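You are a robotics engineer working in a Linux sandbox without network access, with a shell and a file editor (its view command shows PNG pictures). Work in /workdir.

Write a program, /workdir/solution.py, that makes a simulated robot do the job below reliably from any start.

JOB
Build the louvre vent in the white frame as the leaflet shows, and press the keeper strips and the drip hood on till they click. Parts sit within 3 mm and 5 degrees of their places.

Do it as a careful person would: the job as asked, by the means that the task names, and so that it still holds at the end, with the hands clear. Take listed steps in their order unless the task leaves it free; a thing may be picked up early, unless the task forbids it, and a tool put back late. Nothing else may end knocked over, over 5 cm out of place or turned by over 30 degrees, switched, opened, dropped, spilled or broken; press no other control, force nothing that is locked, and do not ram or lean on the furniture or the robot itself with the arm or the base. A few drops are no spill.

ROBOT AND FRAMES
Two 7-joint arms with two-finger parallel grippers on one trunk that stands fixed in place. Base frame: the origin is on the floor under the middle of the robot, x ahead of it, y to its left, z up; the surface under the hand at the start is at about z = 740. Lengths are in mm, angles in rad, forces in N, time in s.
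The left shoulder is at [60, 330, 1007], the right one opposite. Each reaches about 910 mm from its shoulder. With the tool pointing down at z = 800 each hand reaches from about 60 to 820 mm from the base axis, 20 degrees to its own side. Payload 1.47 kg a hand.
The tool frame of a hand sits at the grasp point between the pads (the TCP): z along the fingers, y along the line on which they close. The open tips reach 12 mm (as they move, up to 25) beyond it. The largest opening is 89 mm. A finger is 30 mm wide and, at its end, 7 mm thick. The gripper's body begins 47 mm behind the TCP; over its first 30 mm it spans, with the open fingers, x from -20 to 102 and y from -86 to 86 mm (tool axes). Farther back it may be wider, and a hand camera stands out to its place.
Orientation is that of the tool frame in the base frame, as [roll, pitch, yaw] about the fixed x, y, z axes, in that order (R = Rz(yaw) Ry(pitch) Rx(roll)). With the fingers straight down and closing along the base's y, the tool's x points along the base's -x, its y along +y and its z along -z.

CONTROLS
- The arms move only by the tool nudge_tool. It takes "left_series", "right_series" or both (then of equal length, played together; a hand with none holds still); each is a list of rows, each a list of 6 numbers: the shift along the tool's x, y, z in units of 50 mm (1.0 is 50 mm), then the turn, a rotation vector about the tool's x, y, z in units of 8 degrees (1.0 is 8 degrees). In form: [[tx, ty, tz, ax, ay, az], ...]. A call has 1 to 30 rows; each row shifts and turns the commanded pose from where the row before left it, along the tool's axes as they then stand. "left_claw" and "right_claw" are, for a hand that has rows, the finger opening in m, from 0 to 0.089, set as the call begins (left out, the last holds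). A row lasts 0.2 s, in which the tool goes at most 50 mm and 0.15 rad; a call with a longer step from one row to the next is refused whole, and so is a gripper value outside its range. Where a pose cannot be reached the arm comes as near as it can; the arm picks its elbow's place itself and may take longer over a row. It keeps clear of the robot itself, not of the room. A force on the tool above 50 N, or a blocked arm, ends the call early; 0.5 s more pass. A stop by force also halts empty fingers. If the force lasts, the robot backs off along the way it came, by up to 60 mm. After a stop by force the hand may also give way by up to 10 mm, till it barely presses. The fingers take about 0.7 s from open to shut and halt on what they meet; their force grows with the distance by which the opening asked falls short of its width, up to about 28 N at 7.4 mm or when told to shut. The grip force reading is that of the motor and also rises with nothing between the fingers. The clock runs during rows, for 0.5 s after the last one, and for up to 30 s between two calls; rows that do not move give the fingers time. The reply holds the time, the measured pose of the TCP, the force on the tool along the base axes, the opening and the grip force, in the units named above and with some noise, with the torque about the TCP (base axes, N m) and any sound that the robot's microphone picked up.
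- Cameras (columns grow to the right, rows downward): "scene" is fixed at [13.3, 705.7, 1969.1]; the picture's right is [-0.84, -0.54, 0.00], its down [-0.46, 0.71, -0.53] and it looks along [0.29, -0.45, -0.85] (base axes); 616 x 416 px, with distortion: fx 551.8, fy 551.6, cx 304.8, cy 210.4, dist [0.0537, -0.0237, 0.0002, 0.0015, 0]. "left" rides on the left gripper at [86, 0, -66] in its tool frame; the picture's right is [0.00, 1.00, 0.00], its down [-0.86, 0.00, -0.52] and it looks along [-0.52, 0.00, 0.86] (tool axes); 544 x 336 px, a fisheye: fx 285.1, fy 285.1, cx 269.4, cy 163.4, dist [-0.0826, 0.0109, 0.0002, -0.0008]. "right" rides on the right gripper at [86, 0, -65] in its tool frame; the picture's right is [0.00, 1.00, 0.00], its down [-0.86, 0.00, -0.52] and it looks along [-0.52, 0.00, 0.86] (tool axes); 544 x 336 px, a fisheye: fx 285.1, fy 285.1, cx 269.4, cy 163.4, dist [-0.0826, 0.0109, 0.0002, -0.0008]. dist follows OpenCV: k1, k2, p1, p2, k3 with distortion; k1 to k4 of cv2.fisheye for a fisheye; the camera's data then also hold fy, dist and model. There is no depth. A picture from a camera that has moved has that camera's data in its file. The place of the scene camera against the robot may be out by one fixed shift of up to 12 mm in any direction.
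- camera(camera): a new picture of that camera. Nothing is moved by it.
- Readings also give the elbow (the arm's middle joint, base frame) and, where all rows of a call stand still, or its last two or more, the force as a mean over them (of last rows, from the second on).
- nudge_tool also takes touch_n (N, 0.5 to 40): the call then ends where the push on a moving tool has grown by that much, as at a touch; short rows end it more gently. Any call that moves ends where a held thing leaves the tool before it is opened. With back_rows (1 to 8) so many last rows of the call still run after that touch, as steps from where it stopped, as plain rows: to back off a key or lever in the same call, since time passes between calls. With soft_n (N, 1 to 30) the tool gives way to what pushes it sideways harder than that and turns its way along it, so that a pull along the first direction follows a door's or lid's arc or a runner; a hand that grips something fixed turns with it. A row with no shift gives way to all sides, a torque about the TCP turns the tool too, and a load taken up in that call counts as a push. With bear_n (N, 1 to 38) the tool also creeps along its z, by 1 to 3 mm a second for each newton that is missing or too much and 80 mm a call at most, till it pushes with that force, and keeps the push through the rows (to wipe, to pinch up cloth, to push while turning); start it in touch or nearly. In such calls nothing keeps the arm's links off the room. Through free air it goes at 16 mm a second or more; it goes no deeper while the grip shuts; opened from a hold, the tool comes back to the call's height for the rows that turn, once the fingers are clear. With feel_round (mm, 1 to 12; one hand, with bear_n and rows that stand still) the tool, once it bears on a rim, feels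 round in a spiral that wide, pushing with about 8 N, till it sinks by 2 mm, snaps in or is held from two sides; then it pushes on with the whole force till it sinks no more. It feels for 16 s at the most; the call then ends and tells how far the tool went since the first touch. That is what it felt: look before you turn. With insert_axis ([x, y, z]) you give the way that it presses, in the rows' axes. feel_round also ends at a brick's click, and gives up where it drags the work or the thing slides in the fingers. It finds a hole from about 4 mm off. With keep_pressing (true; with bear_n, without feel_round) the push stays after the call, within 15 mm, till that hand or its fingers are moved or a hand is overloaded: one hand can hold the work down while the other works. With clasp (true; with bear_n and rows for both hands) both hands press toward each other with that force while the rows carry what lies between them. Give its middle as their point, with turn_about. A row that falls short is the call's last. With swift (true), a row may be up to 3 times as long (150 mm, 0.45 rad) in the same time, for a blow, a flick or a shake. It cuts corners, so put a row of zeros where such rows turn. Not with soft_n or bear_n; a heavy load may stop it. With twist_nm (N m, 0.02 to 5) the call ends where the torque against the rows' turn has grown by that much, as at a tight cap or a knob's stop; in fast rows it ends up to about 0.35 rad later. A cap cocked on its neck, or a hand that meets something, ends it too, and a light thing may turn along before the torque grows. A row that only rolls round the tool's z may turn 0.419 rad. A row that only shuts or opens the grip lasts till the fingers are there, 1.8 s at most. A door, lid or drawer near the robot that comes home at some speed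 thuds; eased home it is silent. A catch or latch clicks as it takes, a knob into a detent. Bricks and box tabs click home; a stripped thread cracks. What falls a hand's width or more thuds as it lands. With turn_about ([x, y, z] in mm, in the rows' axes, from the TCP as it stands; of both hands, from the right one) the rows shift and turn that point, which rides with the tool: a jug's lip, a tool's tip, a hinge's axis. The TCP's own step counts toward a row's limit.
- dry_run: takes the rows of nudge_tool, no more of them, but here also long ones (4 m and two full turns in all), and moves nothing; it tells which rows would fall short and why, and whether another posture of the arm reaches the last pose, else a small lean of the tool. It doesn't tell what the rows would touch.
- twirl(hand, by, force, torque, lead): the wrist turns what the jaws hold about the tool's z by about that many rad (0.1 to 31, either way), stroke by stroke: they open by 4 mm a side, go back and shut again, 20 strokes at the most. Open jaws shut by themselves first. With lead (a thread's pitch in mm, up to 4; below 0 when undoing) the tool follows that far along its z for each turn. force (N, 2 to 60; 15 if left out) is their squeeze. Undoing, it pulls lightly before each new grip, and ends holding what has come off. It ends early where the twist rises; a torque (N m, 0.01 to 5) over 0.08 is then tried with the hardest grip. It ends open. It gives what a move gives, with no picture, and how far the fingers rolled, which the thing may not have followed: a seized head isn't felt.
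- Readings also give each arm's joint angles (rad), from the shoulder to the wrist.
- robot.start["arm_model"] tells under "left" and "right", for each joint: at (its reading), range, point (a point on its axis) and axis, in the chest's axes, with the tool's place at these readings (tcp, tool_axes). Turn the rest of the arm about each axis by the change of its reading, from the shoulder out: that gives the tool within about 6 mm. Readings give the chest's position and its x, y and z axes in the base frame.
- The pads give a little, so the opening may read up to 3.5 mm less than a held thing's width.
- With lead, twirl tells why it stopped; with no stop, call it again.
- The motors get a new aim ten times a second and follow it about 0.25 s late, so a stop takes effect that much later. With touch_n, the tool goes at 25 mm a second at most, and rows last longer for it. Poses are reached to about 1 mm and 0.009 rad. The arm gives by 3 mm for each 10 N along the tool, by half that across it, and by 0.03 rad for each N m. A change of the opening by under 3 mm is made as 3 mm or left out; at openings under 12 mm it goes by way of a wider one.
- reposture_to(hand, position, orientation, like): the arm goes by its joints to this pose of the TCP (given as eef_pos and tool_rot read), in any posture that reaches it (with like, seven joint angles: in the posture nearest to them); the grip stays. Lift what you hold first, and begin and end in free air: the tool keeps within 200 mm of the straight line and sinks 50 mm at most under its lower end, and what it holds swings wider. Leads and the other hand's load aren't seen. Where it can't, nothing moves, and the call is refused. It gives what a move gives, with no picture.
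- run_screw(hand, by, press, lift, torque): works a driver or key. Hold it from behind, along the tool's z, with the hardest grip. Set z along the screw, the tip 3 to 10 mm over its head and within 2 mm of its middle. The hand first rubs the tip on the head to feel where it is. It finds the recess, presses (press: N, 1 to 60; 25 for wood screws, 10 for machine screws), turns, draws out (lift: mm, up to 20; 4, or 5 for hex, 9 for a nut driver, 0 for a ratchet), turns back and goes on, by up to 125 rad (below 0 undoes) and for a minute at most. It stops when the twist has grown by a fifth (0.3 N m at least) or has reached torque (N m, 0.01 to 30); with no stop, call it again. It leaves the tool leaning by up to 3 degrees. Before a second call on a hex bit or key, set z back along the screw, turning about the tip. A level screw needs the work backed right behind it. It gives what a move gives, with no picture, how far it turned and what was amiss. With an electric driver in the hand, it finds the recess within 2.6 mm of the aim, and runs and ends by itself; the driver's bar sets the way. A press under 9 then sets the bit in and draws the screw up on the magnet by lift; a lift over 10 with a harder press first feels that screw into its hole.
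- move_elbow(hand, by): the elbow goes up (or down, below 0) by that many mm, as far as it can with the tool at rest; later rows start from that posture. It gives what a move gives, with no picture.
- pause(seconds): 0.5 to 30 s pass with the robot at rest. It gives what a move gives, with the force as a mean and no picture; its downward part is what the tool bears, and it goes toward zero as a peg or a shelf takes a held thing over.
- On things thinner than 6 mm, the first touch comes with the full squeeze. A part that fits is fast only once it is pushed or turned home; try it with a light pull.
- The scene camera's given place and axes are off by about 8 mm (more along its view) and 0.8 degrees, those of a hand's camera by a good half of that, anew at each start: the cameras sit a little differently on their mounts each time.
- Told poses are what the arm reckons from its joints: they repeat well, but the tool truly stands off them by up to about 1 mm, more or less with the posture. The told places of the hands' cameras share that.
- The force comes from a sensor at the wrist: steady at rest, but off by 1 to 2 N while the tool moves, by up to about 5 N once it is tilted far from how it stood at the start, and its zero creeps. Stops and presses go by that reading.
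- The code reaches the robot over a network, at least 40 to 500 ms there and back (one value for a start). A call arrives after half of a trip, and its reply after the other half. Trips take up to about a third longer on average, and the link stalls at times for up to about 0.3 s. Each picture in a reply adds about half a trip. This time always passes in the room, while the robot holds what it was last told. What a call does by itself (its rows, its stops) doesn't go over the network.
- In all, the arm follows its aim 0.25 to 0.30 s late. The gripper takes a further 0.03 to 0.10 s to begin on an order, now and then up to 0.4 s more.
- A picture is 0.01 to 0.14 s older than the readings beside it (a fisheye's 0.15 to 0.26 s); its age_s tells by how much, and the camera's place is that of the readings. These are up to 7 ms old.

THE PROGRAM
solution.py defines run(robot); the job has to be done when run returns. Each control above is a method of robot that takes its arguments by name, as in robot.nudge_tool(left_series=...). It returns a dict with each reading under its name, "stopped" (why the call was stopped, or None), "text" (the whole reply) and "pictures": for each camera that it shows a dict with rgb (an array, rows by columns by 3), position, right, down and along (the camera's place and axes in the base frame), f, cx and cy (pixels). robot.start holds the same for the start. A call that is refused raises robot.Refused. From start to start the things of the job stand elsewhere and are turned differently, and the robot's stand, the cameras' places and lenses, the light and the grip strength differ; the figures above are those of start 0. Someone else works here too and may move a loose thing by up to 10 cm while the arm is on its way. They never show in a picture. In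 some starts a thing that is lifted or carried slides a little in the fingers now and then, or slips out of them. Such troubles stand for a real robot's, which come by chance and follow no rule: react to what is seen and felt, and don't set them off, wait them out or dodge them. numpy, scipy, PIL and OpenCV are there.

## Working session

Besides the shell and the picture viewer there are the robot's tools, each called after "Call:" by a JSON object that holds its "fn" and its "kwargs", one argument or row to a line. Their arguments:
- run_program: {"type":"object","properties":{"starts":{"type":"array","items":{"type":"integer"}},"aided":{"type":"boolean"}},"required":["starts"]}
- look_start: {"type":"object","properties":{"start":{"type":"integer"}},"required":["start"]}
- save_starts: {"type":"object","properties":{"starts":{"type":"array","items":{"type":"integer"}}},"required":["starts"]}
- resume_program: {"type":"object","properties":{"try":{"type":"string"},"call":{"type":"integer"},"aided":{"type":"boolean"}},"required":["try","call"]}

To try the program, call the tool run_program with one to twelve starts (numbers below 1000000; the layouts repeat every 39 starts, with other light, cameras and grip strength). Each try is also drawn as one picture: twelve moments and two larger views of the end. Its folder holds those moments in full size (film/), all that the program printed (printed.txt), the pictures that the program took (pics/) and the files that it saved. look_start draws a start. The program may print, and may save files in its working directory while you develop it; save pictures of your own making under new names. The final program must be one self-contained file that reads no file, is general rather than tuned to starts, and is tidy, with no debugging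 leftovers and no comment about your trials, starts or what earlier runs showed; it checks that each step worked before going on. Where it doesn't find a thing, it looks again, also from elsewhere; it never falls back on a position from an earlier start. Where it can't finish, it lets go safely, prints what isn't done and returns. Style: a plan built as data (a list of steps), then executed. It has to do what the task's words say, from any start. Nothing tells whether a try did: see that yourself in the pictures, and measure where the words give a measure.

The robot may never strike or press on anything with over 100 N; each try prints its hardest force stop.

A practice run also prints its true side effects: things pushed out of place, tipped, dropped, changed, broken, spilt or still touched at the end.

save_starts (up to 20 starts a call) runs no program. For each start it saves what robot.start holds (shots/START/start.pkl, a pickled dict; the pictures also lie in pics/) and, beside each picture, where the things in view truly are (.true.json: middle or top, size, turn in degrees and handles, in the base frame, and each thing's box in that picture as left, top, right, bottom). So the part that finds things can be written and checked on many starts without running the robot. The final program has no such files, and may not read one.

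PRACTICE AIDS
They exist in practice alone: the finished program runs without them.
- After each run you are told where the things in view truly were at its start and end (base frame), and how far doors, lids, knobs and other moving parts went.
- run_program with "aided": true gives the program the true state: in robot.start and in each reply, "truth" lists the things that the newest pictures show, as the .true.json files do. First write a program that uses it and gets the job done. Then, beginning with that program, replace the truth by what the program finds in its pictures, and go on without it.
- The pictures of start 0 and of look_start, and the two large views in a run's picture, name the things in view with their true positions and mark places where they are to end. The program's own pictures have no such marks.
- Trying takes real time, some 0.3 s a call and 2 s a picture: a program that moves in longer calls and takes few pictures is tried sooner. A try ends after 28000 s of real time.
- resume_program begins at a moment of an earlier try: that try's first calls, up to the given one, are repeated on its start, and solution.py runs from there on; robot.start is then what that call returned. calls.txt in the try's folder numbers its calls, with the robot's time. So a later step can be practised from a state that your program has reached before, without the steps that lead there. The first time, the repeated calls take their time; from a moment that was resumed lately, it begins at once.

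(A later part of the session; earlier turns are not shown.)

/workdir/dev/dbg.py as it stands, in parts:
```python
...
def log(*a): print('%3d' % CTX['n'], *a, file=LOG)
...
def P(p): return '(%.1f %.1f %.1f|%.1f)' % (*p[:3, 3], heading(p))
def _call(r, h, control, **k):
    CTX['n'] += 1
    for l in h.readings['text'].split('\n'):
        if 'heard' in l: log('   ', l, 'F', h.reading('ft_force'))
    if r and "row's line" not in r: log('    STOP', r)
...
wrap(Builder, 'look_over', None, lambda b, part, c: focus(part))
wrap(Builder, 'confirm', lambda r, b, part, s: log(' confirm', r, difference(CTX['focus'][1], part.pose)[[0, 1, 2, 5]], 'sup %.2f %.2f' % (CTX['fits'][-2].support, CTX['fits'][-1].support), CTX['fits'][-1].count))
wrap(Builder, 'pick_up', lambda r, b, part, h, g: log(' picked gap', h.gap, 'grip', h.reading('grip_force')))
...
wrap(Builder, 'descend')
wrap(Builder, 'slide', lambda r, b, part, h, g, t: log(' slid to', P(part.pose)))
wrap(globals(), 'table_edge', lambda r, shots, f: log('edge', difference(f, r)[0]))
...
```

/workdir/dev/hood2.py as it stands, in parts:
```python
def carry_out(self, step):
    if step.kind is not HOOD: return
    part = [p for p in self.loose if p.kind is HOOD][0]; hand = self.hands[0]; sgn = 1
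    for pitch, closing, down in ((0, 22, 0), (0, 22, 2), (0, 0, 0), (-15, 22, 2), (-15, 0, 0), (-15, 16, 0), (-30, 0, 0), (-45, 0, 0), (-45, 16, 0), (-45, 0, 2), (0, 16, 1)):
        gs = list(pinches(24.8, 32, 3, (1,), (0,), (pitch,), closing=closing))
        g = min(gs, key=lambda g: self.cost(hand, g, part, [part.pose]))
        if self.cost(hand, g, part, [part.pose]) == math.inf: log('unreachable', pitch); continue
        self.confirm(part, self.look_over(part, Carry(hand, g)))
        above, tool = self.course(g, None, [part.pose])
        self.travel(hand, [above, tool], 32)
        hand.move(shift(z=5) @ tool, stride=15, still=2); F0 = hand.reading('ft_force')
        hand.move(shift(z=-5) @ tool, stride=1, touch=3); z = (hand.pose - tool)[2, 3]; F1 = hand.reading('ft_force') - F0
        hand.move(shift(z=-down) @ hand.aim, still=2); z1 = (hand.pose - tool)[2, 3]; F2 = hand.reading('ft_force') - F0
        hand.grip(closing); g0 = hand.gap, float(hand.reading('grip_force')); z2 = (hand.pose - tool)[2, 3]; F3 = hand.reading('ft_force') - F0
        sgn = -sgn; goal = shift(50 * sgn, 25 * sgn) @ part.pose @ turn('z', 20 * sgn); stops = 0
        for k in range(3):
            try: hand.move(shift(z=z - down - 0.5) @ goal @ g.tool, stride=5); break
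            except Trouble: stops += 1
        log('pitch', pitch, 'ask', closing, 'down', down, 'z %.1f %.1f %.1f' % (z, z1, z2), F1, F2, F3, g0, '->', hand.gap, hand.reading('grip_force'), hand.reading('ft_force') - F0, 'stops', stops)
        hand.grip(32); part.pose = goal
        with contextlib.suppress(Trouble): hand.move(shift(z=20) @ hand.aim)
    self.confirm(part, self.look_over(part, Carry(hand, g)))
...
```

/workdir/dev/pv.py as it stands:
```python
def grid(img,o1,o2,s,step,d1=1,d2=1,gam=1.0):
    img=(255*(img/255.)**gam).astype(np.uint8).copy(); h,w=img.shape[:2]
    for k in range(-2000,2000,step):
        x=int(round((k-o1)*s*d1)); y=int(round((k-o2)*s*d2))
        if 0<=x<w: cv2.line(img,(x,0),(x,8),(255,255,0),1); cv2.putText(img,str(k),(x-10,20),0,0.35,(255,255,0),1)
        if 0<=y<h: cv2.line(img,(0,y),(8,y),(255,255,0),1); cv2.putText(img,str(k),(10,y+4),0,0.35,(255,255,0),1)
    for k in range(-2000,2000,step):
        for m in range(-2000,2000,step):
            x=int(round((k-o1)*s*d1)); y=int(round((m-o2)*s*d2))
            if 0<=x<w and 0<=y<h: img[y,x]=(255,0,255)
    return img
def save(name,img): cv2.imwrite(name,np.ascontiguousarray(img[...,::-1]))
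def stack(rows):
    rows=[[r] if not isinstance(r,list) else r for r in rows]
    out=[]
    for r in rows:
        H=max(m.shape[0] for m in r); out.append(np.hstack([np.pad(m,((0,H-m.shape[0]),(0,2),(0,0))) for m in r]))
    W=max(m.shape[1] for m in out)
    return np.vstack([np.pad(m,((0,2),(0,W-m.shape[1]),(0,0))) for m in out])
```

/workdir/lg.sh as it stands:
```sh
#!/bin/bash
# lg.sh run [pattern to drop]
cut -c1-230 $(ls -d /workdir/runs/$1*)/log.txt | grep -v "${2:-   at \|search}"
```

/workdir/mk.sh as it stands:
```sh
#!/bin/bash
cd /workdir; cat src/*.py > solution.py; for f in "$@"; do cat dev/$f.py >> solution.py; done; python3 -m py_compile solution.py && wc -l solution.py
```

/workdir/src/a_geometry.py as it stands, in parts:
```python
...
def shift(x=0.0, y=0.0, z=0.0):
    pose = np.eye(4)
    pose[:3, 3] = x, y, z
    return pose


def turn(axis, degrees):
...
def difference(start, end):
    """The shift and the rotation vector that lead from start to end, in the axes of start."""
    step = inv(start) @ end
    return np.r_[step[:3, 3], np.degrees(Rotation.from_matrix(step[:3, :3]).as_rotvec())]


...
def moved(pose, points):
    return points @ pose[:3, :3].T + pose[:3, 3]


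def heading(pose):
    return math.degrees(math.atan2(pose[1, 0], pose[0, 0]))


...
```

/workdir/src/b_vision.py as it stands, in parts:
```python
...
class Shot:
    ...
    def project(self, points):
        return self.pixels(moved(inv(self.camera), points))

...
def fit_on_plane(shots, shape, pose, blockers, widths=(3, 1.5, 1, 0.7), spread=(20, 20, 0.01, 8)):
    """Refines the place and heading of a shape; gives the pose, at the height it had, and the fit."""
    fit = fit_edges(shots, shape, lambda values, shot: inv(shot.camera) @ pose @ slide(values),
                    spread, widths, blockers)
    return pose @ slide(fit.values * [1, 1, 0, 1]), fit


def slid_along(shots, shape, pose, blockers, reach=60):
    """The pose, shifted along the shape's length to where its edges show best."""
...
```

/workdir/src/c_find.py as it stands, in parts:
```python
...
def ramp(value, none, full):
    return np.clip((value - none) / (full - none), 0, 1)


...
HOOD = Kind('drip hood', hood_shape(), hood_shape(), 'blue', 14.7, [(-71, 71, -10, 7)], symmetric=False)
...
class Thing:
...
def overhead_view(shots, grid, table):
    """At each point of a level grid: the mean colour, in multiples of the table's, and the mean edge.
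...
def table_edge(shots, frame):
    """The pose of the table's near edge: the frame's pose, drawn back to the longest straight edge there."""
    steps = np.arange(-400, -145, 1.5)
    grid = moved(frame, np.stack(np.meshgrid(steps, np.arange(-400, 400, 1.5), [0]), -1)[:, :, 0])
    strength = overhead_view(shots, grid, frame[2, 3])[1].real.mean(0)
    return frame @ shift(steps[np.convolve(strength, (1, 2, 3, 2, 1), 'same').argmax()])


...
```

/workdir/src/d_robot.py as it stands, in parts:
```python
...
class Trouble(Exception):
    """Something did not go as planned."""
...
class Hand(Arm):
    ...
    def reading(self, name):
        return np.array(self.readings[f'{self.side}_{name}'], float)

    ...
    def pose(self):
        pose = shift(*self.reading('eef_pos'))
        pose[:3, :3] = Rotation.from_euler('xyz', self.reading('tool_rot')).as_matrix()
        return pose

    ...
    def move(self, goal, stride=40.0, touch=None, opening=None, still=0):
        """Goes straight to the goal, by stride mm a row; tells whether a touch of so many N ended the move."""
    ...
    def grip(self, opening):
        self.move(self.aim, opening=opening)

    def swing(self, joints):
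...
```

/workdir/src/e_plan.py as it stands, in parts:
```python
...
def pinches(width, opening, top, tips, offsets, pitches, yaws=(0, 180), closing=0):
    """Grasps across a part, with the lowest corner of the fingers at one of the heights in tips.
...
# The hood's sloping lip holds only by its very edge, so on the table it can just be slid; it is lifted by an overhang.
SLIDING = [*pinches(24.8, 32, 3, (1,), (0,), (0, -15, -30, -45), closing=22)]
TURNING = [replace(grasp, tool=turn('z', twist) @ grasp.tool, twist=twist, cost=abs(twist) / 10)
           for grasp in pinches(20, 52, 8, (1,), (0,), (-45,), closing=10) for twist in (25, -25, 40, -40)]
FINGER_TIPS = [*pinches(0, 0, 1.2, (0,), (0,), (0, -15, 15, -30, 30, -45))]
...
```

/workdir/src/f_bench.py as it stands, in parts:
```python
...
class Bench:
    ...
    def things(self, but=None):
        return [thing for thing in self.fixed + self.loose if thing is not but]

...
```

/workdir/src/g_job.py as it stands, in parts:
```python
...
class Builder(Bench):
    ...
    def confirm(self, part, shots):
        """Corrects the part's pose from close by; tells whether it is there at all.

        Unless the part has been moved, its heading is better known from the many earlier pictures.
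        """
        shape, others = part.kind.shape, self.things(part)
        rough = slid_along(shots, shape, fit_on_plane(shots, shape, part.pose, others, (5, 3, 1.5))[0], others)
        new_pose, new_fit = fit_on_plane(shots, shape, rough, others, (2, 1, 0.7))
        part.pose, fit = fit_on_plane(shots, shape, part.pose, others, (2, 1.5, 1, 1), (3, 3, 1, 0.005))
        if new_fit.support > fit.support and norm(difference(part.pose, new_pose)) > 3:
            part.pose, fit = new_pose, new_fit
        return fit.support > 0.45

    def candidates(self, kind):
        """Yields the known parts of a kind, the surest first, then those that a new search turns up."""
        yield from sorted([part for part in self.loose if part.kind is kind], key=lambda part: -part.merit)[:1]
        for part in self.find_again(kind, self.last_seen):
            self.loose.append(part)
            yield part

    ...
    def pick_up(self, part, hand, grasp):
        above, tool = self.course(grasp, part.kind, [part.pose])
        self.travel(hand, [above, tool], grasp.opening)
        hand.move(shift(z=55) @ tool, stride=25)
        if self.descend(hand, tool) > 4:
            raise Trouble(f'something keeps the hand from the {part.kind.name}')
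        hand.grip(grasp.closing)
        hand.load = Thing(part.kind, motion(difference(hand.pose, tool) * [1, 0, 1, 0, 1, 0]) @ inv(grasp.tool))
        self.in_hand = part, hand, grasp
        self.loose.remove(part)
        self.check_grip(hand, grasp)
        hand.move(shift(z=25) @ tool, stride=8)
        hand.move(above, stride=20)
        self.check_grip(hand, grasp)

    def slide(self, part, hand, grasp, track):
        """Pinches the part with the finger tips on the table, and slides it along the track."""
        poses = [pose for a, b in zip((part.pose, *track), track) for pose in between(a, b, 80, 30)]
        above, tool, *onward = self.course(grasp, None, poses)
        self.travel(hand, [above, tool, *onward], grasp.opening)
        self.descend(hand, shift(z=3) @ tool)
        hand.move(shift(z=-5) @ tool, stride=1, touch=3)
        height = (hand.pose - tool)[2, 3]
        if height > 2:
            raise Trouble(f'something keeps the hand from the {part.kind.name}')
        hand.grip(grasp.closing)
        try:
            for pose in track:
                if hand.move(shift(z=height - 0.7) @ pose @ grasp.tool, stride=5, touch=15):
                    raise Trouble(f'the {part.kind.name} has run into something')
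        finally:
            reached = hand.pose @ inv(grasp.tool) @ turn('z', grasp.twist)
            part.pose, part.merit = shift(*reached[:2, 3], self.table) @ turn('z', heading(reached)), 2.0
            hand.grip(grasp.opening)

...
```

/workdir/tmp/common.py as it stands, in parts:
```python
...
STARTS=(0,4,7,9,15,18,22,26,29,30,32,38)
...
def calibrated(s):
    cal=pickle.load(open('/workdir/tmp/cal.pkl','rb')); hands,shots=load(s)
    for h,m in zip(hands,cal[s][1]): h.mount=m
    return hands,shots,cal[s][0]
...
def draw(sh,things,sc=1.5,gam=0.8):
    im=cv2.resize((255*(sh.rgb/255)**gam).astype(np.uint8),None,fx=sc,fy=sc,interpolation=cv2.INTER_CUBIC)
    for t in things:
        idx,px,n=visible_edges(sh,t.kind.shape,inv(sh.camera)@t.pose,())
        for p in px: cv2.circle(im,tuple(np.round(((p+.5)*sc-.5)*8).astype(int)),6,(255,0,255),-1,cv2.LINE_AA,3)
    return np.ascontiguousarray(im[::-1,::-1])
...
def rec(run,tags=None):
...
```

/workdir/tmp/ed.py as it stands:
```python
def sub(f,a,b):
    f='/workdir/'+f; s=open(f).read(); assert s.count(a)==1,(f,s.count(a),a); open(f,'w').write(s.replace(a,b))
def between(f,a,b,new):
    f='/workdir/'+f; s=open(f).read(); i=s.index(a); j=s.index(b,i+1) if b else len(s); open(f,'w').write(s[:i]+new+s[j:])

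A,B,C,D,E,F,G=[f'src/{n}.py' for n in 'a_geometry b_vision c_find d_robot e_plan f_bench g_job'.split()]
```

Call:
{"fn": "run_program", "kwargs": {
  "starts": [21]
}}

```text
start 21: the program ran to its end; ended at 212 s after 104 calls; force stops 0; side effects: none; picture: runs/033_start21/film.png
truly, at the start (base frame, mm): insect screen middle [479.0, -376.0, 748.0], turned -92.0 degrees; black slat comb middle [431.0, -126.0, 767.0], turned -90.0 degrees; black slat comb middle [431.0, -178.0, 767.0], turned -90.0 degrees; louvre slat middle [331.0, 305.0, 764.0], turned -90.0 degrees; louvre slat middle [361.0, 305.0, 764.0], turned -90.0 degrees; louvre slat middle [391.0, 305.0, 764.0], turned -90.0 degrees; louvre slat middle [421.0, 305.0, 764.0], turned -90.0 degrees; louvre slat middle [451.0, 305.0, 764.0], turned -90.0 degrees; louvre slat middle [481.0, 305.0, 764.0], turned -90.0 degrees; louvre slat middle [511.0, 305.0, 764.0], turned -90.0 degrees; white keeper strip middle [558.0, 332.0, 746.0], turned -179.0 degrees; white keeper strip middle [712.0, 367.0, 746.0], turned -114.0 degrees; drip hood middle [658.0, -301.0, 747.0], turned -70.0 degrees; label middle [479.0, 565.0, 815.0], turned -90.0 degrees; leaflet middle [811.0, 53.0, 873.0], turned -102.0 degrees
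truly, at the end (base frame, mm): insect screen middle [479.0, -376.0, 748.0], turned -92.0 degrees; black slat comb middle [431.0, -126.0, 767.0], turned -90.0 degrees; black slat comb middle [431.0, -178.0, 767.0], turned -90.0 degrees; louvre slat middle [331.0, 305.0, 764.0], turned -90.0 degrees; louvre slat middle [361.0, 305.0, 764.0], turned -90.0 degrees; louvre slat middle [391.0, 305.0, 764.0], turned -90.0 degrees; louvre slat middle [421.0, 305.0, 764.0], turned -90.0 degrees; louvre slat middle [451.0, 305.0, 764.0], turned -90.0 degrees; louvre slat middle [481.0, 305.0, 764.0], turned -90.0 degrees; louvre slat middle [511.0, 305.0, 764.0], turned -90.0 degrees; white keeper strip middle [558.0, 332.0, 746.0], turned -179.0 degrees; white keeper strip middle [712.0, 367.0, 746.0], turned -114.0 degrees; drip hood middle [613.0, -324.0, 747.0], turned -88.0 degrees; label middle [479.0, 565.0, 815.0], turned -90.0 degrees; label feeder middle [517.0, 565.0, 777.0], turned -90.0 degrees; mailer right inner wall middle [421.0, 697.0, 741.0], turned to 0.0 degrees (shut 90.0, open 0.0)
truly, parts that move: mailer right inner wall turns from 90 (shut) to 0 (open) degrees: 0 at the start, 0 to 0 on the way, 0 at the end
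The louvre vent is built.
```

```bash
cd /workdir && ./lg.sh 033
```

```text
 15     other posture [ 0.19  0.08 -0.28  1.64 -0.07  1.68  2.79] [ 0.04  0.08 -0.12  1.65 -0.09  1.68  2.81]
 64 calibrate (465.9 35.0 739.8|0.0) sup 0.91 [0.91 0.91 0.91 0.91 0.91 0.91 0.91] 14s
 84 edge -304.0
 88  confirm True [-0.5   0.48  0.   -0.  ] sup 0.90 0.92 123
 95     STOP stopped in row 4 (right hand): the held thing left the tool; the commanded pose is now the measured one
 96 pitch 0 ask 22 down 0 z -0.8 -0.8 -0.2 [ 0.2 -0.3  0. ] [ 0.2 -0.2  0. ] [ 0.8 -0.2  2.5] (24.0, 15.5) -> 22.5 2.0 [2.9 1.5 7.6] stops 1
 98 unreachable 0
 98 unreachable 0
 98 unreachable -15
 98 unreachable -15
 98 unreachable -15
 98 unreachable -30
 98 unreachable -45
 98 unreachable -45
 98 unreachable -45
 98 unreachable 0
103  confirm False [15.71 -0.91  0.   -3.02] sup 0.40 0.35 123
104 end: cpu 59 wall 118
```

```bash
cd /workdir && export OMP_NUM_THREADS=1 OPENBLAS_NUM_THREADS=1 && cat > tmp/x.py <<'E'
exec(open('/workdir/tmp/ed.py').read())
between(C,'def table_edge','def best_shots','''def table_edge(shots, frame):
    """The frame's pose, drawn back to the long edge before it at which the table's colour ends."""
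    steps = np.arange(-400, -130, 1.5)
    grid = moved(frame, np.stack(np.meshgrid(steps, np.arange(-400, 400, 1.5), [0]), -1)[:, :, 0])
    colours, edges = overhead_view(shots, grid, frame[2, 3])
    bare = ramp(norm(colours - 1, axis=2), 0.5, 0.2)
    strength = (edges.real[:, :-6] * bare[:, 6:]).mean(0)
    return frame @ shift(steps[np.convolve(strength, (1, 2, 3, 2, 1), 'same').argmax()])


''')
E
python3 tmp/x.py; cat > tmp/e2.py <<'E'
exec(open('/workdir/tmp/common.py').read())
def show(name,shots,frame):
    steps = np.arange(-400, -130, 1.5)
    grid = moved(frame, np.stack(np.meshgrid(steps, np.arange(-400, 400, 1.5), [0]), -1)[:, :, 0])
    colours, edges = overhead_view(shots, grid, frame[2, 3])
    bare = ramp(norm(colours - 1, axis=2), 0.5, 0.2)
    st = np.convolve((edges.real[:, :-6] * bare[:, 6:]).mean(0),(1,2,3,2,1),'same')/9; out=[]
    for k in range(3):
        i=st.argmax(); out.append('%.1f:%.2f'%(steps[i],st[i])); st[max(0,i-6):i+6]=0
    print(name,out)
for s in STARTS:
    hands,shots,F=calibrated(s); show(s,shots,F)
for r in (28,30,32,33):
    S=rec(r); F=S[-1].fixed[0].pose; m={s.hand.side:s.hand.mount for s in S}
    S=S[:26]
    for s in S: s.hand.mount=m[s.hand.side]
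    show('run%d'%r,S,F)
E
python3 tmp/e2.py; sed -i 's/shift(50 \* sgn, 25 \* sgn)/shift(50 * sgn, -25 * (sgn < 0) * 0 + 25 * sgn)/; s/sgn = 1$/sgn = 1/' dev/hood2.py; ./mk.sh dbg hood2
```

```text
0 ['-199.0:0.47', '-251.5:0.03', '-376.0:0.02']
4 ['-199.0:0.11', '-316.0:0.01', '-220.0:0.00']
7 ['-199.0:0.45', '-284.5:0.03', '-295.0:0.01']
9 ['-199.0:0.36', '-311.5:0.02', '-149.5:0.01']
15 ['-199.0:0.28', '-142.0:0.01', '-218.5:0.01']
18 ['-199.0:0.47', '-251.5:0.01', '-263.5:0.01']
22 ['-199.0:0.36', '-266.5:0.02', '-253.0:0.02']
26 ['-199.0:0.38', '-374.5:0.03', '-392.5:0.02']
29 ['-199.0:0.26', '-251.5:0.01', '-262.0:0.01']
30 ['-199.0:0.50', '-284.5:0.02', '-367.0:0.02']
32 ['-200.5:0.64', '-316.0:0.09', '-329.5:0.07']
38 ['-199.0:0.63', '-319.0:0.09', '-331.0:0.06']
run28 ['-199.0:0.28', '-307.0:0.03', '-278.5:0.02']
run30 ['-197.5:0.46', '-346.0:0.02', '-383.5:0.02']
run32 ['-199.0:0.53', '-338.5:0.03', '-254.5:0.03']
run33 ['-199.0:0.44', '-365.5:0.03', '-382.0:0.03']
1486 solution.py
```

Call:
{"fn": "run_program", "kwargs": {
  "starts": [24]
}}

```text
start 24: the program ran to its end; ended at 217 s after 96 calls; force stops 0; side effects: none; picture: runs/034_start24/film.png
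truly, at the start (base frame, mm): insect screen middle [417.0, -359.0, 748.0], turned -58.0 degrees; black slat comb middle [426.0, -102.0, 763.0], turned -88.0 degrees; black slat comb middle [431.0, -178.0, 767.0], turned -90.0 degrees; louvre slat middle [331.0, 305.0, 764.0], turned -90.0 degrees; louvre slat middle [361.0, 305.0, 764.0], turned -90.0 degrees; louvre slat middle [391.0, 305.0, 764.0], turned -90.0 degrees; louvre slat middle [421.0, 305.0, 764.0], turned -90.0 degrees; louvre slat middle [451.0, 305.0, 764.0], turned -90.0 degrees; louvre slat middle [481.0, 305.0, 764.0], turned -90.0 degrees; louvre slat middle [511.0, 305.0, 764.0], turned -90.0 degrees; white keeper strip middle [635.0, 392.0, 746.0], turned 56.0 degrees; white keeper strip middle [644.0, 182.0, 746.0], turned -6.0 degrees; drip hood middle [700.0, -240.0, 747.0], turned 7.0 degrees; label middle [479.0, 565.0, 815.0], turned -90.0 degrees
truly, at the end (base frame, mm): insect screen middle [417.0, -359.0, 748.0], turned -58.0 degrees; black slat comb middle [426.0, -102.0, 763.0], turned -88.0 degrees; black slat comb middle [431.0, -178.0, 767.0], turned -90.0 degrees; louvre slat middle [331.0, 305.0, 764.0], turned -90.0 degrees; louvre slat middle [361.0, 305.0, 764.0], turned -90.0 degrees; louvre slat middle [391.0, 305.0, 764.0], turned -90.0 degrees; louvre slat middle [421.0, 305.0, 764.0], turned -90.0 degrees; louvre slat middle [451.0, 305.0, 764.0], turned -90.0 degrees; louvre slat middle [481.0, 305.0, 764.0], turned -90.0 degrees; louvre slat middle [511.0, 305.0, 764.0], turned -90.0 degrees; white keeper strip middle [635.0, 392.0, 746.0], turned 56.0 degrees; white keeper strip middle [644.0, 182.0, 746.0], turned -6.0 degrees; drip hood middle [698.0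, -236.0, 747.0], turned 7.0 degrees; label middle [479.0, 565.0, 815.0], turned -90.0 degrees; label feeder middle [517.0, 565.0, 777.0], turned -90.0 degrees; mailer right inner wall middle [421.0, 697.0, 741.0], turned to 0.0 degrees (shut 90.0, open 0.0)
truly, parts that move: mailer right inner wall turns from 90 (shut) to 0 (open) degrees: 0 at the start, 0 to 0 on the way, 0 at the end; mailer right front ear turns from 90 (shut) to 0 (open) degrees: -0 at the start, -0 to -0 on the way, -0 at the end
Stopped: the right hand was stopped: stopped in row 1 (right hand): the held thing left the tool; the commanded pose is now the measured one. Not done: press the drip hood onto the far wall
```

```bash
cd /workdir && ./lg.sh 034
```

```text
 15     other posture [ 0.19  0.08 -0.28  1.64 -0.07  1.68  2.79] [ 0.08  0.08 -0.16  1.64 -0.08  1.68  2.8 ]
 37     other posture [ 0.53  0.06  0.05  2.04  0.38  0.88 -1.21] [ 0.36  0.06  0.22  2.05  0.37  0.87 -1.2 ]
 64 calibrate (465.7 34.9 740.0|-0.0) sup 0.89 [0.89 0.89 0.89 0.89 0.89 0.89 0.89] 15s
 84 edge -199.0
 88  confirm True [0.01 0.5  0.   0.  ] sup 0.76 0.77 123
 94     STOP stopped in row 1 (right hand): the held thing left the tool; the commanded pose is now the measured one
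 96 end: cpu 49 wall 106
```

```bash
cd /workdir && python3 - <<'E'
exec(open('/workdir/tmp/ed.py').read())
sub('dev/hood2.py',"        hand.grip(closing); g0","        with contextlib.suppress(Trouble): hand.grip(closing)\n        g0")
sub('dev/hood2.py',"        hand.grip(32); part","        with contextlib.suppress(Trouble): hand.grip(32)\n        part")
E
./mk.sh dbg hood2
```

```text
1488 solution.py
```

Call:
{"fn": "run_program", "kwargs": {
  "starts": [24]
}}

```text
start 24: the program ran to its end; ended at 499 s after 250 calls; force stops 0; side effects: none; picture: runs/035_start24/film.png
truly, at the start (base frame, mm): insect screen middle [417.0, -359.0, 748.0], turned -58.0 degrees; black slat comb middle [426.0, -102.0, 763.0], turned -88.0 degrees; black slat comb middle [431.0, -178.0, 767.0], turned -90.0 degrees; louvre slat middle [331.0, 305.0, 764.0], turned -90.0 degrees; louvre slat middle [361.0, 305.0, 764.0], turned -90.0 degrees; louvre slat middle [391.0, 305.0, 764.0], turned -90.0 degrees; louvre slat middle [421.0, 305.0, 764.0], turned -90.0 degrees; louvre slat middle [451.0, 305.0, 764.0], turned -90.0 degrees; louvre slat middle [481.0, 305.0, 764.0], turned -90.0 degrees; louvre slat middle [511.0, 305.0, 764.0], turned -90.0 degrees; white keeper strip middle [635.0, 392.0, 746.0], turned 56.0 degrees; white keeper strip middle [644.0, 182.0, 746.0], turned -6.0 degrees; drip hood middle [700.0, -240.0, 747.0], turned 7.0 degrees; label middle [479.0, 565.0, 815.0], turned -90.0 degrees
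truly, at the end (base frame, mm): insect screen middle [417.0, -359.0, 748.0], turned -58.0 degrees; black slat comb middle [426.0, -102.0, 763.0], turned -88.0 degrees; black slat comb middle [431.0, -178.0, 767.0], turned -90.0 degrees; louvre slat middle [331.0, 305.0, 764.0], turned -90.0 degrees; louvre slat middle [361.0, 305.0, 764.0], turned -90.0 degrees; louvre slat middle [391.0, 305.0, 764.0], turned -90.0 degrees; louvre slat middle [421.0, 305.0, 764.0], turned -90.0 degrees; louvre slat middle [451.0, 305.0, 764.0], turned -90.0 degrees; louvre slat middle [481.0, 305.0, 764.0], turned -90.0 degrees; louvre slat middle [511.0, 305.0, 764.0], turned -90.0 degrees; white keeper strip middle [635.0, 392.0, 746.0], turned 56.0 degrees; white keeper strip middle [644.0, 182.0, 746.0], turned -6.0 degrees; drip hood middle [663.0, -271.0, 747.0], turned -8.0 degrees; label middle [479.0, 565.0, 815.0], turned -90.0 degrees; label feeder middle [517.0, 565.0, 777.0], turned -90.0 degrees; mailer right inner wall middle [421.0, 697.0, 741.0], turned to 0.0 degrees (shut 90.0, open 0.0)
truly, parts that move: mailer right inner wall turns from 90 (shut) to 0 (open) degrees: 0 at the start, 0 to 0 on the way, 0 at the end; mailer right front ear turns from 90 (shut) to 0 (open) degrees: -0 at the start, -0 to -0 on the way, -0 at the end
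The louvre vent is built.
```

```bash
cd /workdir && ./lg.sh 035 | sed 's/stopped in row/row/; s/; the commanded.*//'
```

```text
 15     other posture [ 0.19  0.08 -0.28  1.64 -0.07  1.68  2.79] [ 0.09  0.08 -0.16  1.64 -0.08  1.68  2.81]
 64 calibrate (465.7 35.0 740.3|-0.0) sup 0.89 [0.89 0.89 0.89 0.89 0.89 0.89 0.89] 16s
 84 edge -198.99999999999994
 88  confirm True [ 0.44  0.5   0.   -0.  ] sup 0.75 0.72 123
 95     STOP row 3 (right hand): the held thing left the tool
 96     STOP row 4 (right hand): the held thing left the tool
 97 pitch 0 ask 22 down 0 z -1.3 -1.3 2.7 [-0.2 -0.2  0.5] [0.  0.  0.2] [-1.  -0.7  5.4] (21.8, 9.6) -> 24.3 15.5 [1.3 0.3 2. ] stops 2
104  confirm True [10.1   0.44  0.   -0.41] sup 0.90 0.75 123
111 pitch 0 ask 22 down 2 z -1.3 -1.4 -0.9 [0.2 0.4 0.6] [-1.2  0.1  3.7] [ 0.6 -0.5  3.7] (24.3, 17.5) -> 24.3 16.9 [-2.5 -0.3  5.6] stops 0
118  confirm True [-0.25  0.32  0.   -0.  ] sup 0.90 0.90 123
125 pitch 0 ask 0 down 0 z -1.2 -1.2 5.1 [ 0.4 -0.4  0.3] [ 0.  -0.4  0.4] [-0.2 -1.3  7.1] (19.5, 28.1) -> 19.5 27.9 [2.1 0.9 6.9] stops 0
132  confirm True [ 2.59 -3.23  0.    0.  ] sup 0.47 0.47 123
139 pitch -15 ask 22 down 2 z 3.4 3.1 3.4 [-0.2  0.2  0. ] [-0.8  0.6  2.2] [-1.1  1.1  3.3] (22.1, 0.3) -> 22.4 1.5 [-1.7 -0.4  2.3] stops 0
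146  confirm True [-2.62  0.98  0.   -0.  ] sup 0.91 0.90 123
153 pitch -15 ask 0 down 0 z -1.3 -1.3 6.5 [0.2 0.  0.5] [0.1 0.1 0.2] [ 0.7 -1.4  8.5] (18.2, 27.8) -> 17.9 28.2 [2.6 0.9 8.5] stops 0
160  confirm True [5.8  0.46 0.   2.17] sup 0.47 0.28 123
167     STOP row 5 (right hand): the held thing left the tool
168 pitch -15 ask 16 down 0 z 3.7 3.9 4.5 [-0.2 -0.1  0.7] [0.3 0.1 0.5] [-0.5 -1.6  5.6] (23.0, 0.1) -> 16.6 1.5 [-1.5 -0.5  3.4] stops 1
175  confirm True [-9.56 -0.91  0.    3.3 ] sup 0.46 0.36 166
183 pitch -30 ask 0 down 0 z 0.3 0.4 5.1 [-0.5  0.1  0.7] [0.2 0.3 0.4] [-1.2 -0.1  5.7] (19.5, 28.1) -> 18.2 28.2 [2.1 0.8 6.5] stops 0
188     other posture [ 0.86  0.42 -0.71  2.35  0.1  -0.27 -1.25] [ 0.89  0.43 -0.79  2.35 -0.08 -0.27 -1.08]
190  confirm True [ 2.79 -4.26  0.   -0.47] sup 0.47 0.24 123
198 pitch -45 ask 0 down 0 z 3.5 3.7 8.2 [-0.7 -0.7 -0.8] [-0.2 -0.5 -0.5] [-2.4 -0.9  6. ] (16.0, 28.1) -> 15.7 28.0 [-1.4 -0.8  6.4] stops 0
203     other posture [-0.1   0.46  0.19  2.15 -0.17 -0.24 -1.56] [-0.05  0.46  0.09  2.13 -0.44 -0.24 -1.3 ]
205  confirm False [1.86 0.14 0.   0.  ] sup 0.39 0.31 123
208     other posture [-0.13  0.47  0.28  2.14  0.09 -0.24 -0.24] [-0.17  0.47  0.35  2.14  0.26 -0.24 -0.41]
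213 pitch -45 ask 16 down 0 z -1.3 -1.1 -1.1 [-0.2  0.  -0.1] [-0.1  0.2 -0.2] [-0.2  0.3 -0.3] (25.0, 22.6) -> 25.0 22.5 [-0.2  0.4 -0.3] stops 0
220  confirm True [ 1.23  0.25  0.   -0.  ] sup 0.87 0.73 123
228 pitch -45 ask 0 down 2 z -1.2 -1.3 -1.0 [ 0.1 -0.1  0.4] [-1.4 -0.4  3.5] [-0.9 -0.4  3.9] (25.0, 27.9) -> 25.0 27.9 [-1.7 -1.   5.2] stops 0
235  confirm True [-0.45 -0.78  0.   -0.  ] sup 1.00 0.94 166
242 pitch 0 ask 16 down 1 z -1.3 -1.3 2.6 [-0.1  0.3  0.2] [-0.7  0.6  2.3] [0.7 0.3 6.7] (21.8, 16.4) -> 21.1 16.3 [2.5 0.8 5.9] stops 0
249  confirm False [ 4.67 -3.39  0.    0.13] sup 0.42 0.26 123
250 end: cpu 57 wall 195
```

```bash
cd /workdir && export OMP_NUM_THREADS=1 OPENBLAS_NUM_THREADS=1 && cat > tmp/v6.py <<'E'
exec(open('/workdir/tmp/common.py').read())
ims=[]
for sh in rec(35,['look_over']):
    part=sh.focus; shape=part.kind.shape; res=[]
    for dy in (0,-3,3,-6,6):
        p=part.pose@shift(0,dy); shots=[sh]; others=sh.fixed
        rough = slid_along(shots, shape, fit_on_plane(shots, shape, p, others, (5, 3, 1.5))[0], others)
        new_pose, f = fit_on_plane(shots, shape, rough, others, (2, 1, 0.7))
        res.append((f.support,difference(part.pose,new_pose)[[0,1,5]],new_pose))
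    print(sh.n,' | '.join('%.2f %s'%(r[0],r[1].round(1)) for r in res))
    best=max(res,key=lambda r:r[0]); im=draw(sh,[Thing(HOOD,best[2])],2); c=sh.project(best[2][:3,3]); x,y=int((544-c[0])*2),int((336-c[1])*2)
    ims.append(im[max(0,y-70):y+70,max(0,x-290):x+290])
save('tmp/a.png',stack([ims[i:i+2] for i in range(0,len(ims),2)]))
E
python3 tmp/v6.py
```

```text
88 0.75 [ 0.5  0.3 -0. ] | 0.75 [ 0.5  0.3 -0. ] | 0.75 [ 0.5  0.3 -0. ] | 0.48 [ 2.8 -9.6 -0.1] | 0.44 [ 0.8  9.5 -0.1]
104 0.90 [10.1  0.4 -0.4] | 0.90 [10.1  0.4 -0.4] | 0.90 [10.1  0.4 -0.4] | 0.50 [12.2 -9.5 -0.3] | 0.43 [ 8.4  9.8 -0.1]
118 0.90 [-0.2  0.4 -0.1] | 0.90 [-0.2  0.4 -0.1] | 0.90 [-0.2  0.4 -0.1] | 0.43 [ 2.2 -9.5 -0.2] | 0.45 [-1.9  9.9  0.2]
132 0.47 [ 5.5 -3.3  0.6] | 0.47 [ 5.5 -3.3  0.6] | 0.89 [3.3 6.6 0.6] | 0.47 [ 5.5 -3.3  0.6] | 0.89 [3.3 6.6 0.6]
146 0.91 [-2.7  1.   0. ] | 0.91 [-2.7  1.   0. ] | 0.91 [-2.7  1.   0. ] | 0.46 [-4.2 -8.8 -0.1] | 0.91 [-2.7  1.   0. ]
160 0.47 [5.8 0.5 2.2] | 0.47 [5.8 0.5 2.2] | 0.47 [5.8 0.5 2.2] | 0.28 [ 1.7 -4.9 -3.2] | 0.90 [ 2.9 10.3  2.2]
175 0.46 [-9.6 -0.9  3.3] | 0.61 [-11.9  -5.   -1.4] | 1.00 [-9.9  4.4 -1.4] | 0.61 [-11.9  -5.   -1.4] | 1.00 [-9.9  4.4 -1.4]
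190 0.47 [ 2.8 -4.3 -0.5] | 0.47 [ 2.8 -4.3 -0.5] | 0.85 [ 3.2  5.6 -0.2] | 0.47 [ 2.8 -4.3 -0.5] | 0.85 [ 3.2  5.6 -0.2]
205 0.39 [1.8 0.4 2.8] | 0.47 [ 1.4 -4.9 -2. ] | 0.90 [ 2.1  4.9 -1.7] | 0.47 [ 1.5 -4.9 -2. ] | 0.90 [ 2.1  4.9 -1.7]
220 0.87 [ 1.3  0.3 -0.6] | 0.87 [ 1.3  0.3 -0.6] | 0.87 [ 1.3  0.3 -0.6] | 0.48 [ 0.7 -9.5 -0.8] | 0.34 [-57.6   1.1   1. ]
235 1.00 [-0.5 -0.8 -0.5] | 1.00 [-0.5 -0.8 -0.5] | 1.00 [-0.5 -0.8 -0.5] | 0.63 [  1.  -10.3  -0.4] | 0.44 [ 2.   8.6 -0.7]
249 0.42 [ 4.7 -3.4  0.1] | 0.42 [ 4.7 -3.4  0.1] | 0.95 [2.6 6.5 0.1] | 0.42 [ 4.7 -3.4  0.1] | 0.95 [2.6 6.5 0.1]
```

View /workdir/tmp/a.png

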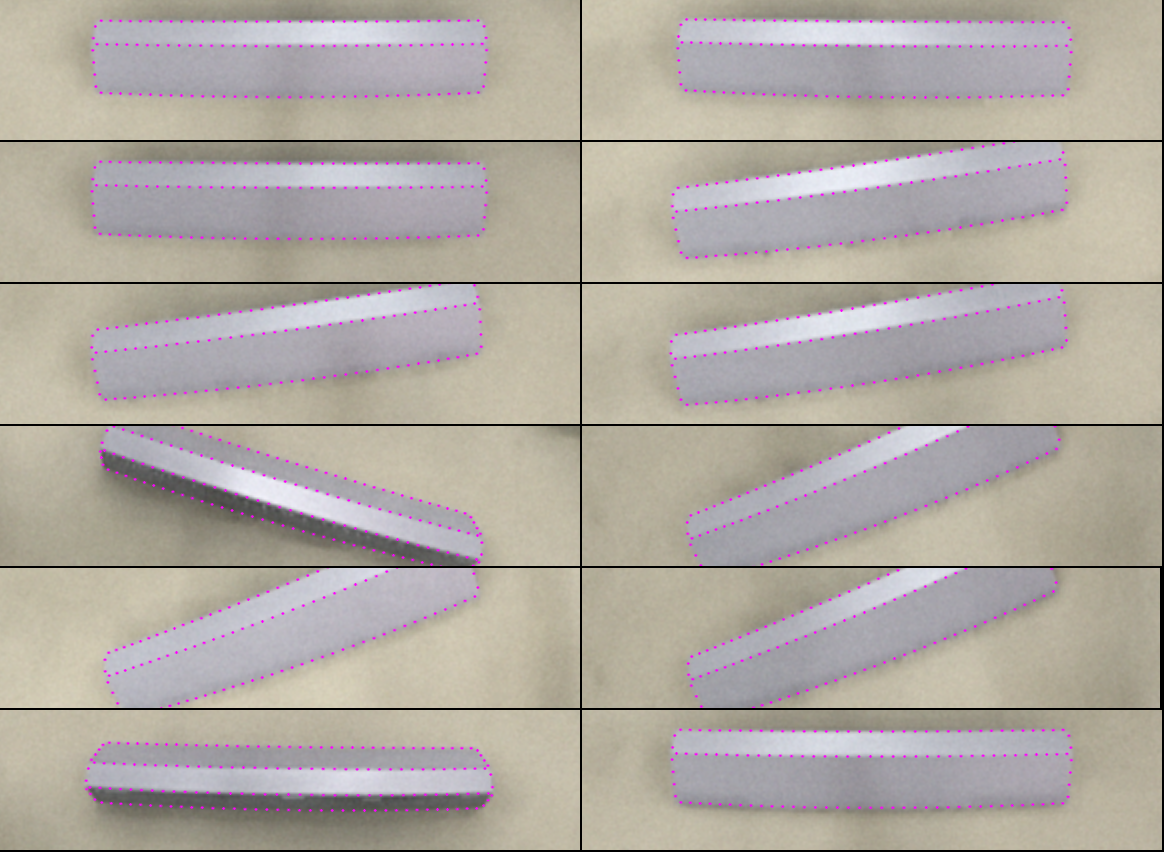

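```bash
cd /workdir && export OMP_NUM_THREADS=1 OPENBLAS_NUM_THREADS=1 && grep -h '==\|confirm' runs/02[5-8]*/log.txt | awk '/==/{k=$3" "$4" "$5} /confirm/{print k, $(NF-2), $(NF-1)}' | sed 's/slat [0-9]/slat/' | sort | awk '{k=$1" "$2; a[k]=a[k]" "$(NF-1)"/"$NF} END{for(k in a) print k":"a[k]}' && cat > tmp/x.py <<'E'
exec(open('/workdir/tmp/ed.py').read())
between(G,'        shape, others = part.kind.shape, self.things(part)\n        rough','    def candidates','''        shape, others, trials = part.kind.shape, self.things(part), []
        for across in (0, 5, -5, 10, -10):
            rough = fit_on_plane(shots, shape, part.pose @ shift(y=across), others, (5, 3, 1.5))[0]
            trials.append(fit_on_plane(shots, shape, slid_along(shots, shape, rough, others), others, (2, 1, 0.7)))
        new_pose, new_fit = max(trials, key=lambda trial: trial[1].support)
        part.pose, fit = fit_on_plane(shots, shape, part.pose, others, (2, 1.5, 1, 1), (3, 3, 1, 0.005))
        if new_fit.support > fit.support and norm(difference(part.pose, new_pose)) > 3:
            part.pose, fit = new_pose, new_fit
        return fit.support > 0.52

''')
sub(D,'''        self.move(self.aim, opening=opening)
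''','''        """Sets the opening; should something slip from between the fingers meanwhile, they go on."""
        with contextlib.suppress(Trouble):
            return self.move(self.aim, opening=opening)
        return self.move(self.aim, opening=opening)
''')
sub(G,'''        hand.grip(grasp.closing)
        try:
            for pose in track:
                if hand.move(shift(z=height - 0.7) @ pose @ grasp.tool, stride=5, touch=15):
                    raise Trouble(f'the {part.kind.name} has run into something')
        finally:
            reached = hand.pose @ inv(grasp.tool) @ turn('z', grasp.twist)
            part.pose, part.merit = shift(*reached[:2, 3], self.table) @ turn('z', heading(reached)), 2.0
            hand.grip(grasp.opening)
''','''        hand.move(shift(z=height - 3) @ tool)
        hand.grip(grasp.closing)
        with contextlib.suppress(Trouble):
            for pose in track:
                if hand.move(shift(z=height - 2.5) @ pose @ grasp.tool, stride=5, touch=20):
                    break
        reached = hand.pose @ inv(grasp.tool) @ turn('z', grasp.twist)
        part.pose, part.merit = shift(*reached[:2, 3], self.table) @ turn('z', heading(reached)), 2.0
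        hand.grip(grasp.opening)
''')
sub(G,'"""Pinches the part with the finger tips on the table, and slides it along the track."""','"""Pinches the part with the finger tips on the table, and slides it along the track as far as it goes."""')
sub(E,'SLIDING = [*pinches(24.8, 32, 3, (1,), (0,), (0, -15, -30, -45), closing=22)]','SLIDING = [*pinches(24.8, 34, 3, (1,), (0,), (0, -15, -30, -45))]')
sub(E,'(-45,), closing=10)','(-45,))')
sub('dev/dbg.py',"'sup %.2f %.2f' % (CTX['fits'][-2].support, CTX['fits'][-1].support)","'sup', np.array([f.support for f in CTX['fits'][-10::2]]), '%.2f' % CTX['fits'][-1].support")
sub('dev/dbg.py',"log(' slid to', P(part.pose))","log(' slid to', P(part.pose), 'gap', CTX.get('gap'))")
sub('dev/dbg.py',"    CTX['n'] += 1\n    for l","    CTX['n'] += 1\n    if h.reading('grip_force') > 10: CTX['gap'] = h.gap\n    for l")
E
python3 tmp/x.py; sed -n '/def grip/,/def swing/p' src/d_robot.py; ./mk.sh dbg only hood
```

```text
press a: 0.91/0.90 0.98/0.98
slide slat: 0.60/0.58 0.62/0.68 0.65/0.65 0.66/0.83 0.67/0.62 0.67/0.64 0.69/0.74 0.71/0.68 0.71/0.79 0.72/0.69 0.74/0.75 0.79/0.79 0.79/0.81 0.88/0.65
stand a: 0.72/0.71 0.75/0.67 0.75/0.75 0.76/0.76
lay the: 0.76/0.76 0.80/0.80 1061,/in self.confirm(part,/self.look_over(part,
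start the: 0.95/0.94
press the: 0.73/0.73 0.79/0.79 0.92/0.92 0.98/0.99 0.99/0.93
    def grip(self, opening):
        """Sets the opening; should something slip from between the fingers meanwhile, they go on."""
        with contextlib.suppress(Trouble):
            return self.move(self.aim, opening=opening)
        return self.move(self.aim, opening=opening)

    def swing(self, joints):
1483 solution.py
```

Call:
{"fn": "run_program", "kwargs": {
  "starts": [40]
}}

```text
start 40: the program ran to its end; ended at 517 s after 297 calls; force stops 0; side effects: none; picture: runs/036_start40/film.png
truly, at the start (base frame, mm): insect screen middle [520.0, -265.0, 748.0], turned 67.0 degrees; black slat comb middle [531.0, -26.0, 767.0], turned -90.0 degrees; black slat comb middle [531.0, -78.0, 767.0], turned -90.0 degrees; louvre slat middle [431.0, 405.0, 764.0], turned -90.0 degrees; louvre slat middle [461.0, 405.0, 764.0], turned -90.0 degrees; louvre slat middle [491.0, 405.0, 764.0], turned -90.0 degrees; louvre slat middle [521.0, 405.0, 764.0], turned -90.0 degrees; louvre slat middle [551.0, 405.0, 764.0], turned -90.0 degrees; louvre slat middle [581.0, 405.0, 764.0], turned -90.0 degrees; louvre slat middle [611.0, 405.0, 764.0], turned -90.0 degrees; white keeper strip middle [660.0, 409.0, 746.0], turned 6.0 degrees; white keeper strip middle [767.0, 430.0, 746.0], turned -23.0 degrees; drip hood middle [746.0, -222.0, 747.0], turned 14.0 degrees
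truly, at the end (base frame, mm): insect screen middle [566.0, 134.0, 761.0], turned 90.0 degrees; black slat comb middle [566.0, 46.0, 777.0], turned -90.0 degrees; black slat comb middle [566.0, 223.0, 777.0], turned -90.0 degrees; louvre slat middle [431.0, 405.0, 764.0], turned -90.0 degrees; louvre slat middle [461.0, 405.0, 764.0], turned -90.0 degrees; louvre slat middle [491.0, 405.0, 764.0], turned -90.0 degrees; louvre slat middle [521.0, 405.0, 764.0], turned -90.0 degrees; louvre slat middle [551.0, 405.0, 764.0], turned -90.0 degrees; louvre slat middle [581.0, 405.0, 764.0], turned -90.0 degrees; louvre slat middle [611.0, 405.0, 764.0], turned -90.0 degrees; white keeper strip middle [660.0, 409.0, 746.0], turned 6.0 degrees; white keeper strip middle [767.0, 430.0, 746.0], turned -23.0 degrees; drip hood middle [682.0, 135.0, 796.0], turned -90.0 degrees; label middle [579.0, 665.0, 815.0], turned -90.0 degrees
The louvre vent is built.
```

```bash
cd /workdir && ./lg.sh 036 search | sed 's/stopped in row/row/; s/; the commanded.*//' | sed -n '/drip/,$p'
```

```text
193 == press the drip hood onto the far wall t 317.0
193  plan (746.3 -221.6 740.1|13.9) right grasp(6 -0 29|lean -15 0|yaw -0) (386.3 -220.2 740.1|-0.0) 2.8s
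199  confirm True [-1.06 -0.23  0.   -0.  ] sup [0.99 0.35 0.65 0.46 0.65] 0.98 166
209  slid to (434.1 -217.9 740.1|0.7) gap 13.6
209  plan (434.1 -217.9 740.1|0.7) right grasp(0 0 26|lean 0 -0|yaw -0) (386.3 -185.2 740.1|-0.0) 3.5s
214  confirm True [1.23 9.01 0.   0.66] sup [0.4  0.78 0.4  0.78 0.35] 0.33 123
214  plan (435.2 -208.9 740.1|1.4) right grasp(0 0 26|lean 0 -0|yaw -0) (386.3 -185.2 740.1|-0.0) 3.1s
217  confirm True [ 0.1   0.09  0.   -0.  ] sup [0.81 0.81 0.35 0.33 0.4 ] 0.87 123
225  slid to (390.3 -185.0 740.1|0.1) gap 24.4
225  plan (390.3 -185.0 740.1|0.1) left grasp(-45 0 14|lean 0 -0|yaw -0) lean 0 0.8s
231  confirm True [-1.58  0.45  0.   -0.  ] sup [0.97 0.44 0.69 0.49 0.68] 0.97 166
238  picked gap 24.9 grip 27.4
241  measure load [-0.34  1.14 -0.2   3.83  0.03 -0.06] sup [0.93 0.93 0.84] frame [-0.07 -0.19 -0.03  0.02] sup 1.00 gap 24.9
247    at [0.73 0.4  3.36] F [-0.2  0.5  4. ] M [ 190. -190.   40.]
247  lead_in -> None [0.73 0.4  3.36] F [0.5 0.7 4.1]
249 clicks so far 0
255   stroke 4 N short 1.6 [ 0.  -7.5 14.7]
255    press 4 0 1.6 clicks 0
260   stroke 15 N short 1.5 [ 0.  -7.5 14.7]
260    press 15 0 1.5 clicks 0
265   stroke 22 N short 1.7 [ 0.  -7.5 14.7]
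265    press 22 0 1.7 clicks 0
270   stroke 28 N short 1.8 [ 0.  -7.5 14.7]
270    press 28 0 1.8 clicks 0
274     heard: snap F [-0.7  0.8  1.5]
275   stroke 32 N short 0.4 [ 0.  -7.5 14.7]
275    press 32 0 0.4 clicks 1
280   stroke 36 N short 0.5 [ 0.  -7.5 14.7]
280    press 36 0 0.5 clicks 1
285   stroke 34 N short 0.7 [45.  -7.5 14.7]
285    press 36 45 0.7 clicks 1
290   stroke 34 N short 0.4 [-45.   -7.5  14.7]
290    press 36 -45 0.4 clicks 1
295   stroke 4 N short 0.6 [ 0.  -7.5 14.7]
295    press 0.6 clicks 1
297 end: cpu 53 wall 207
```

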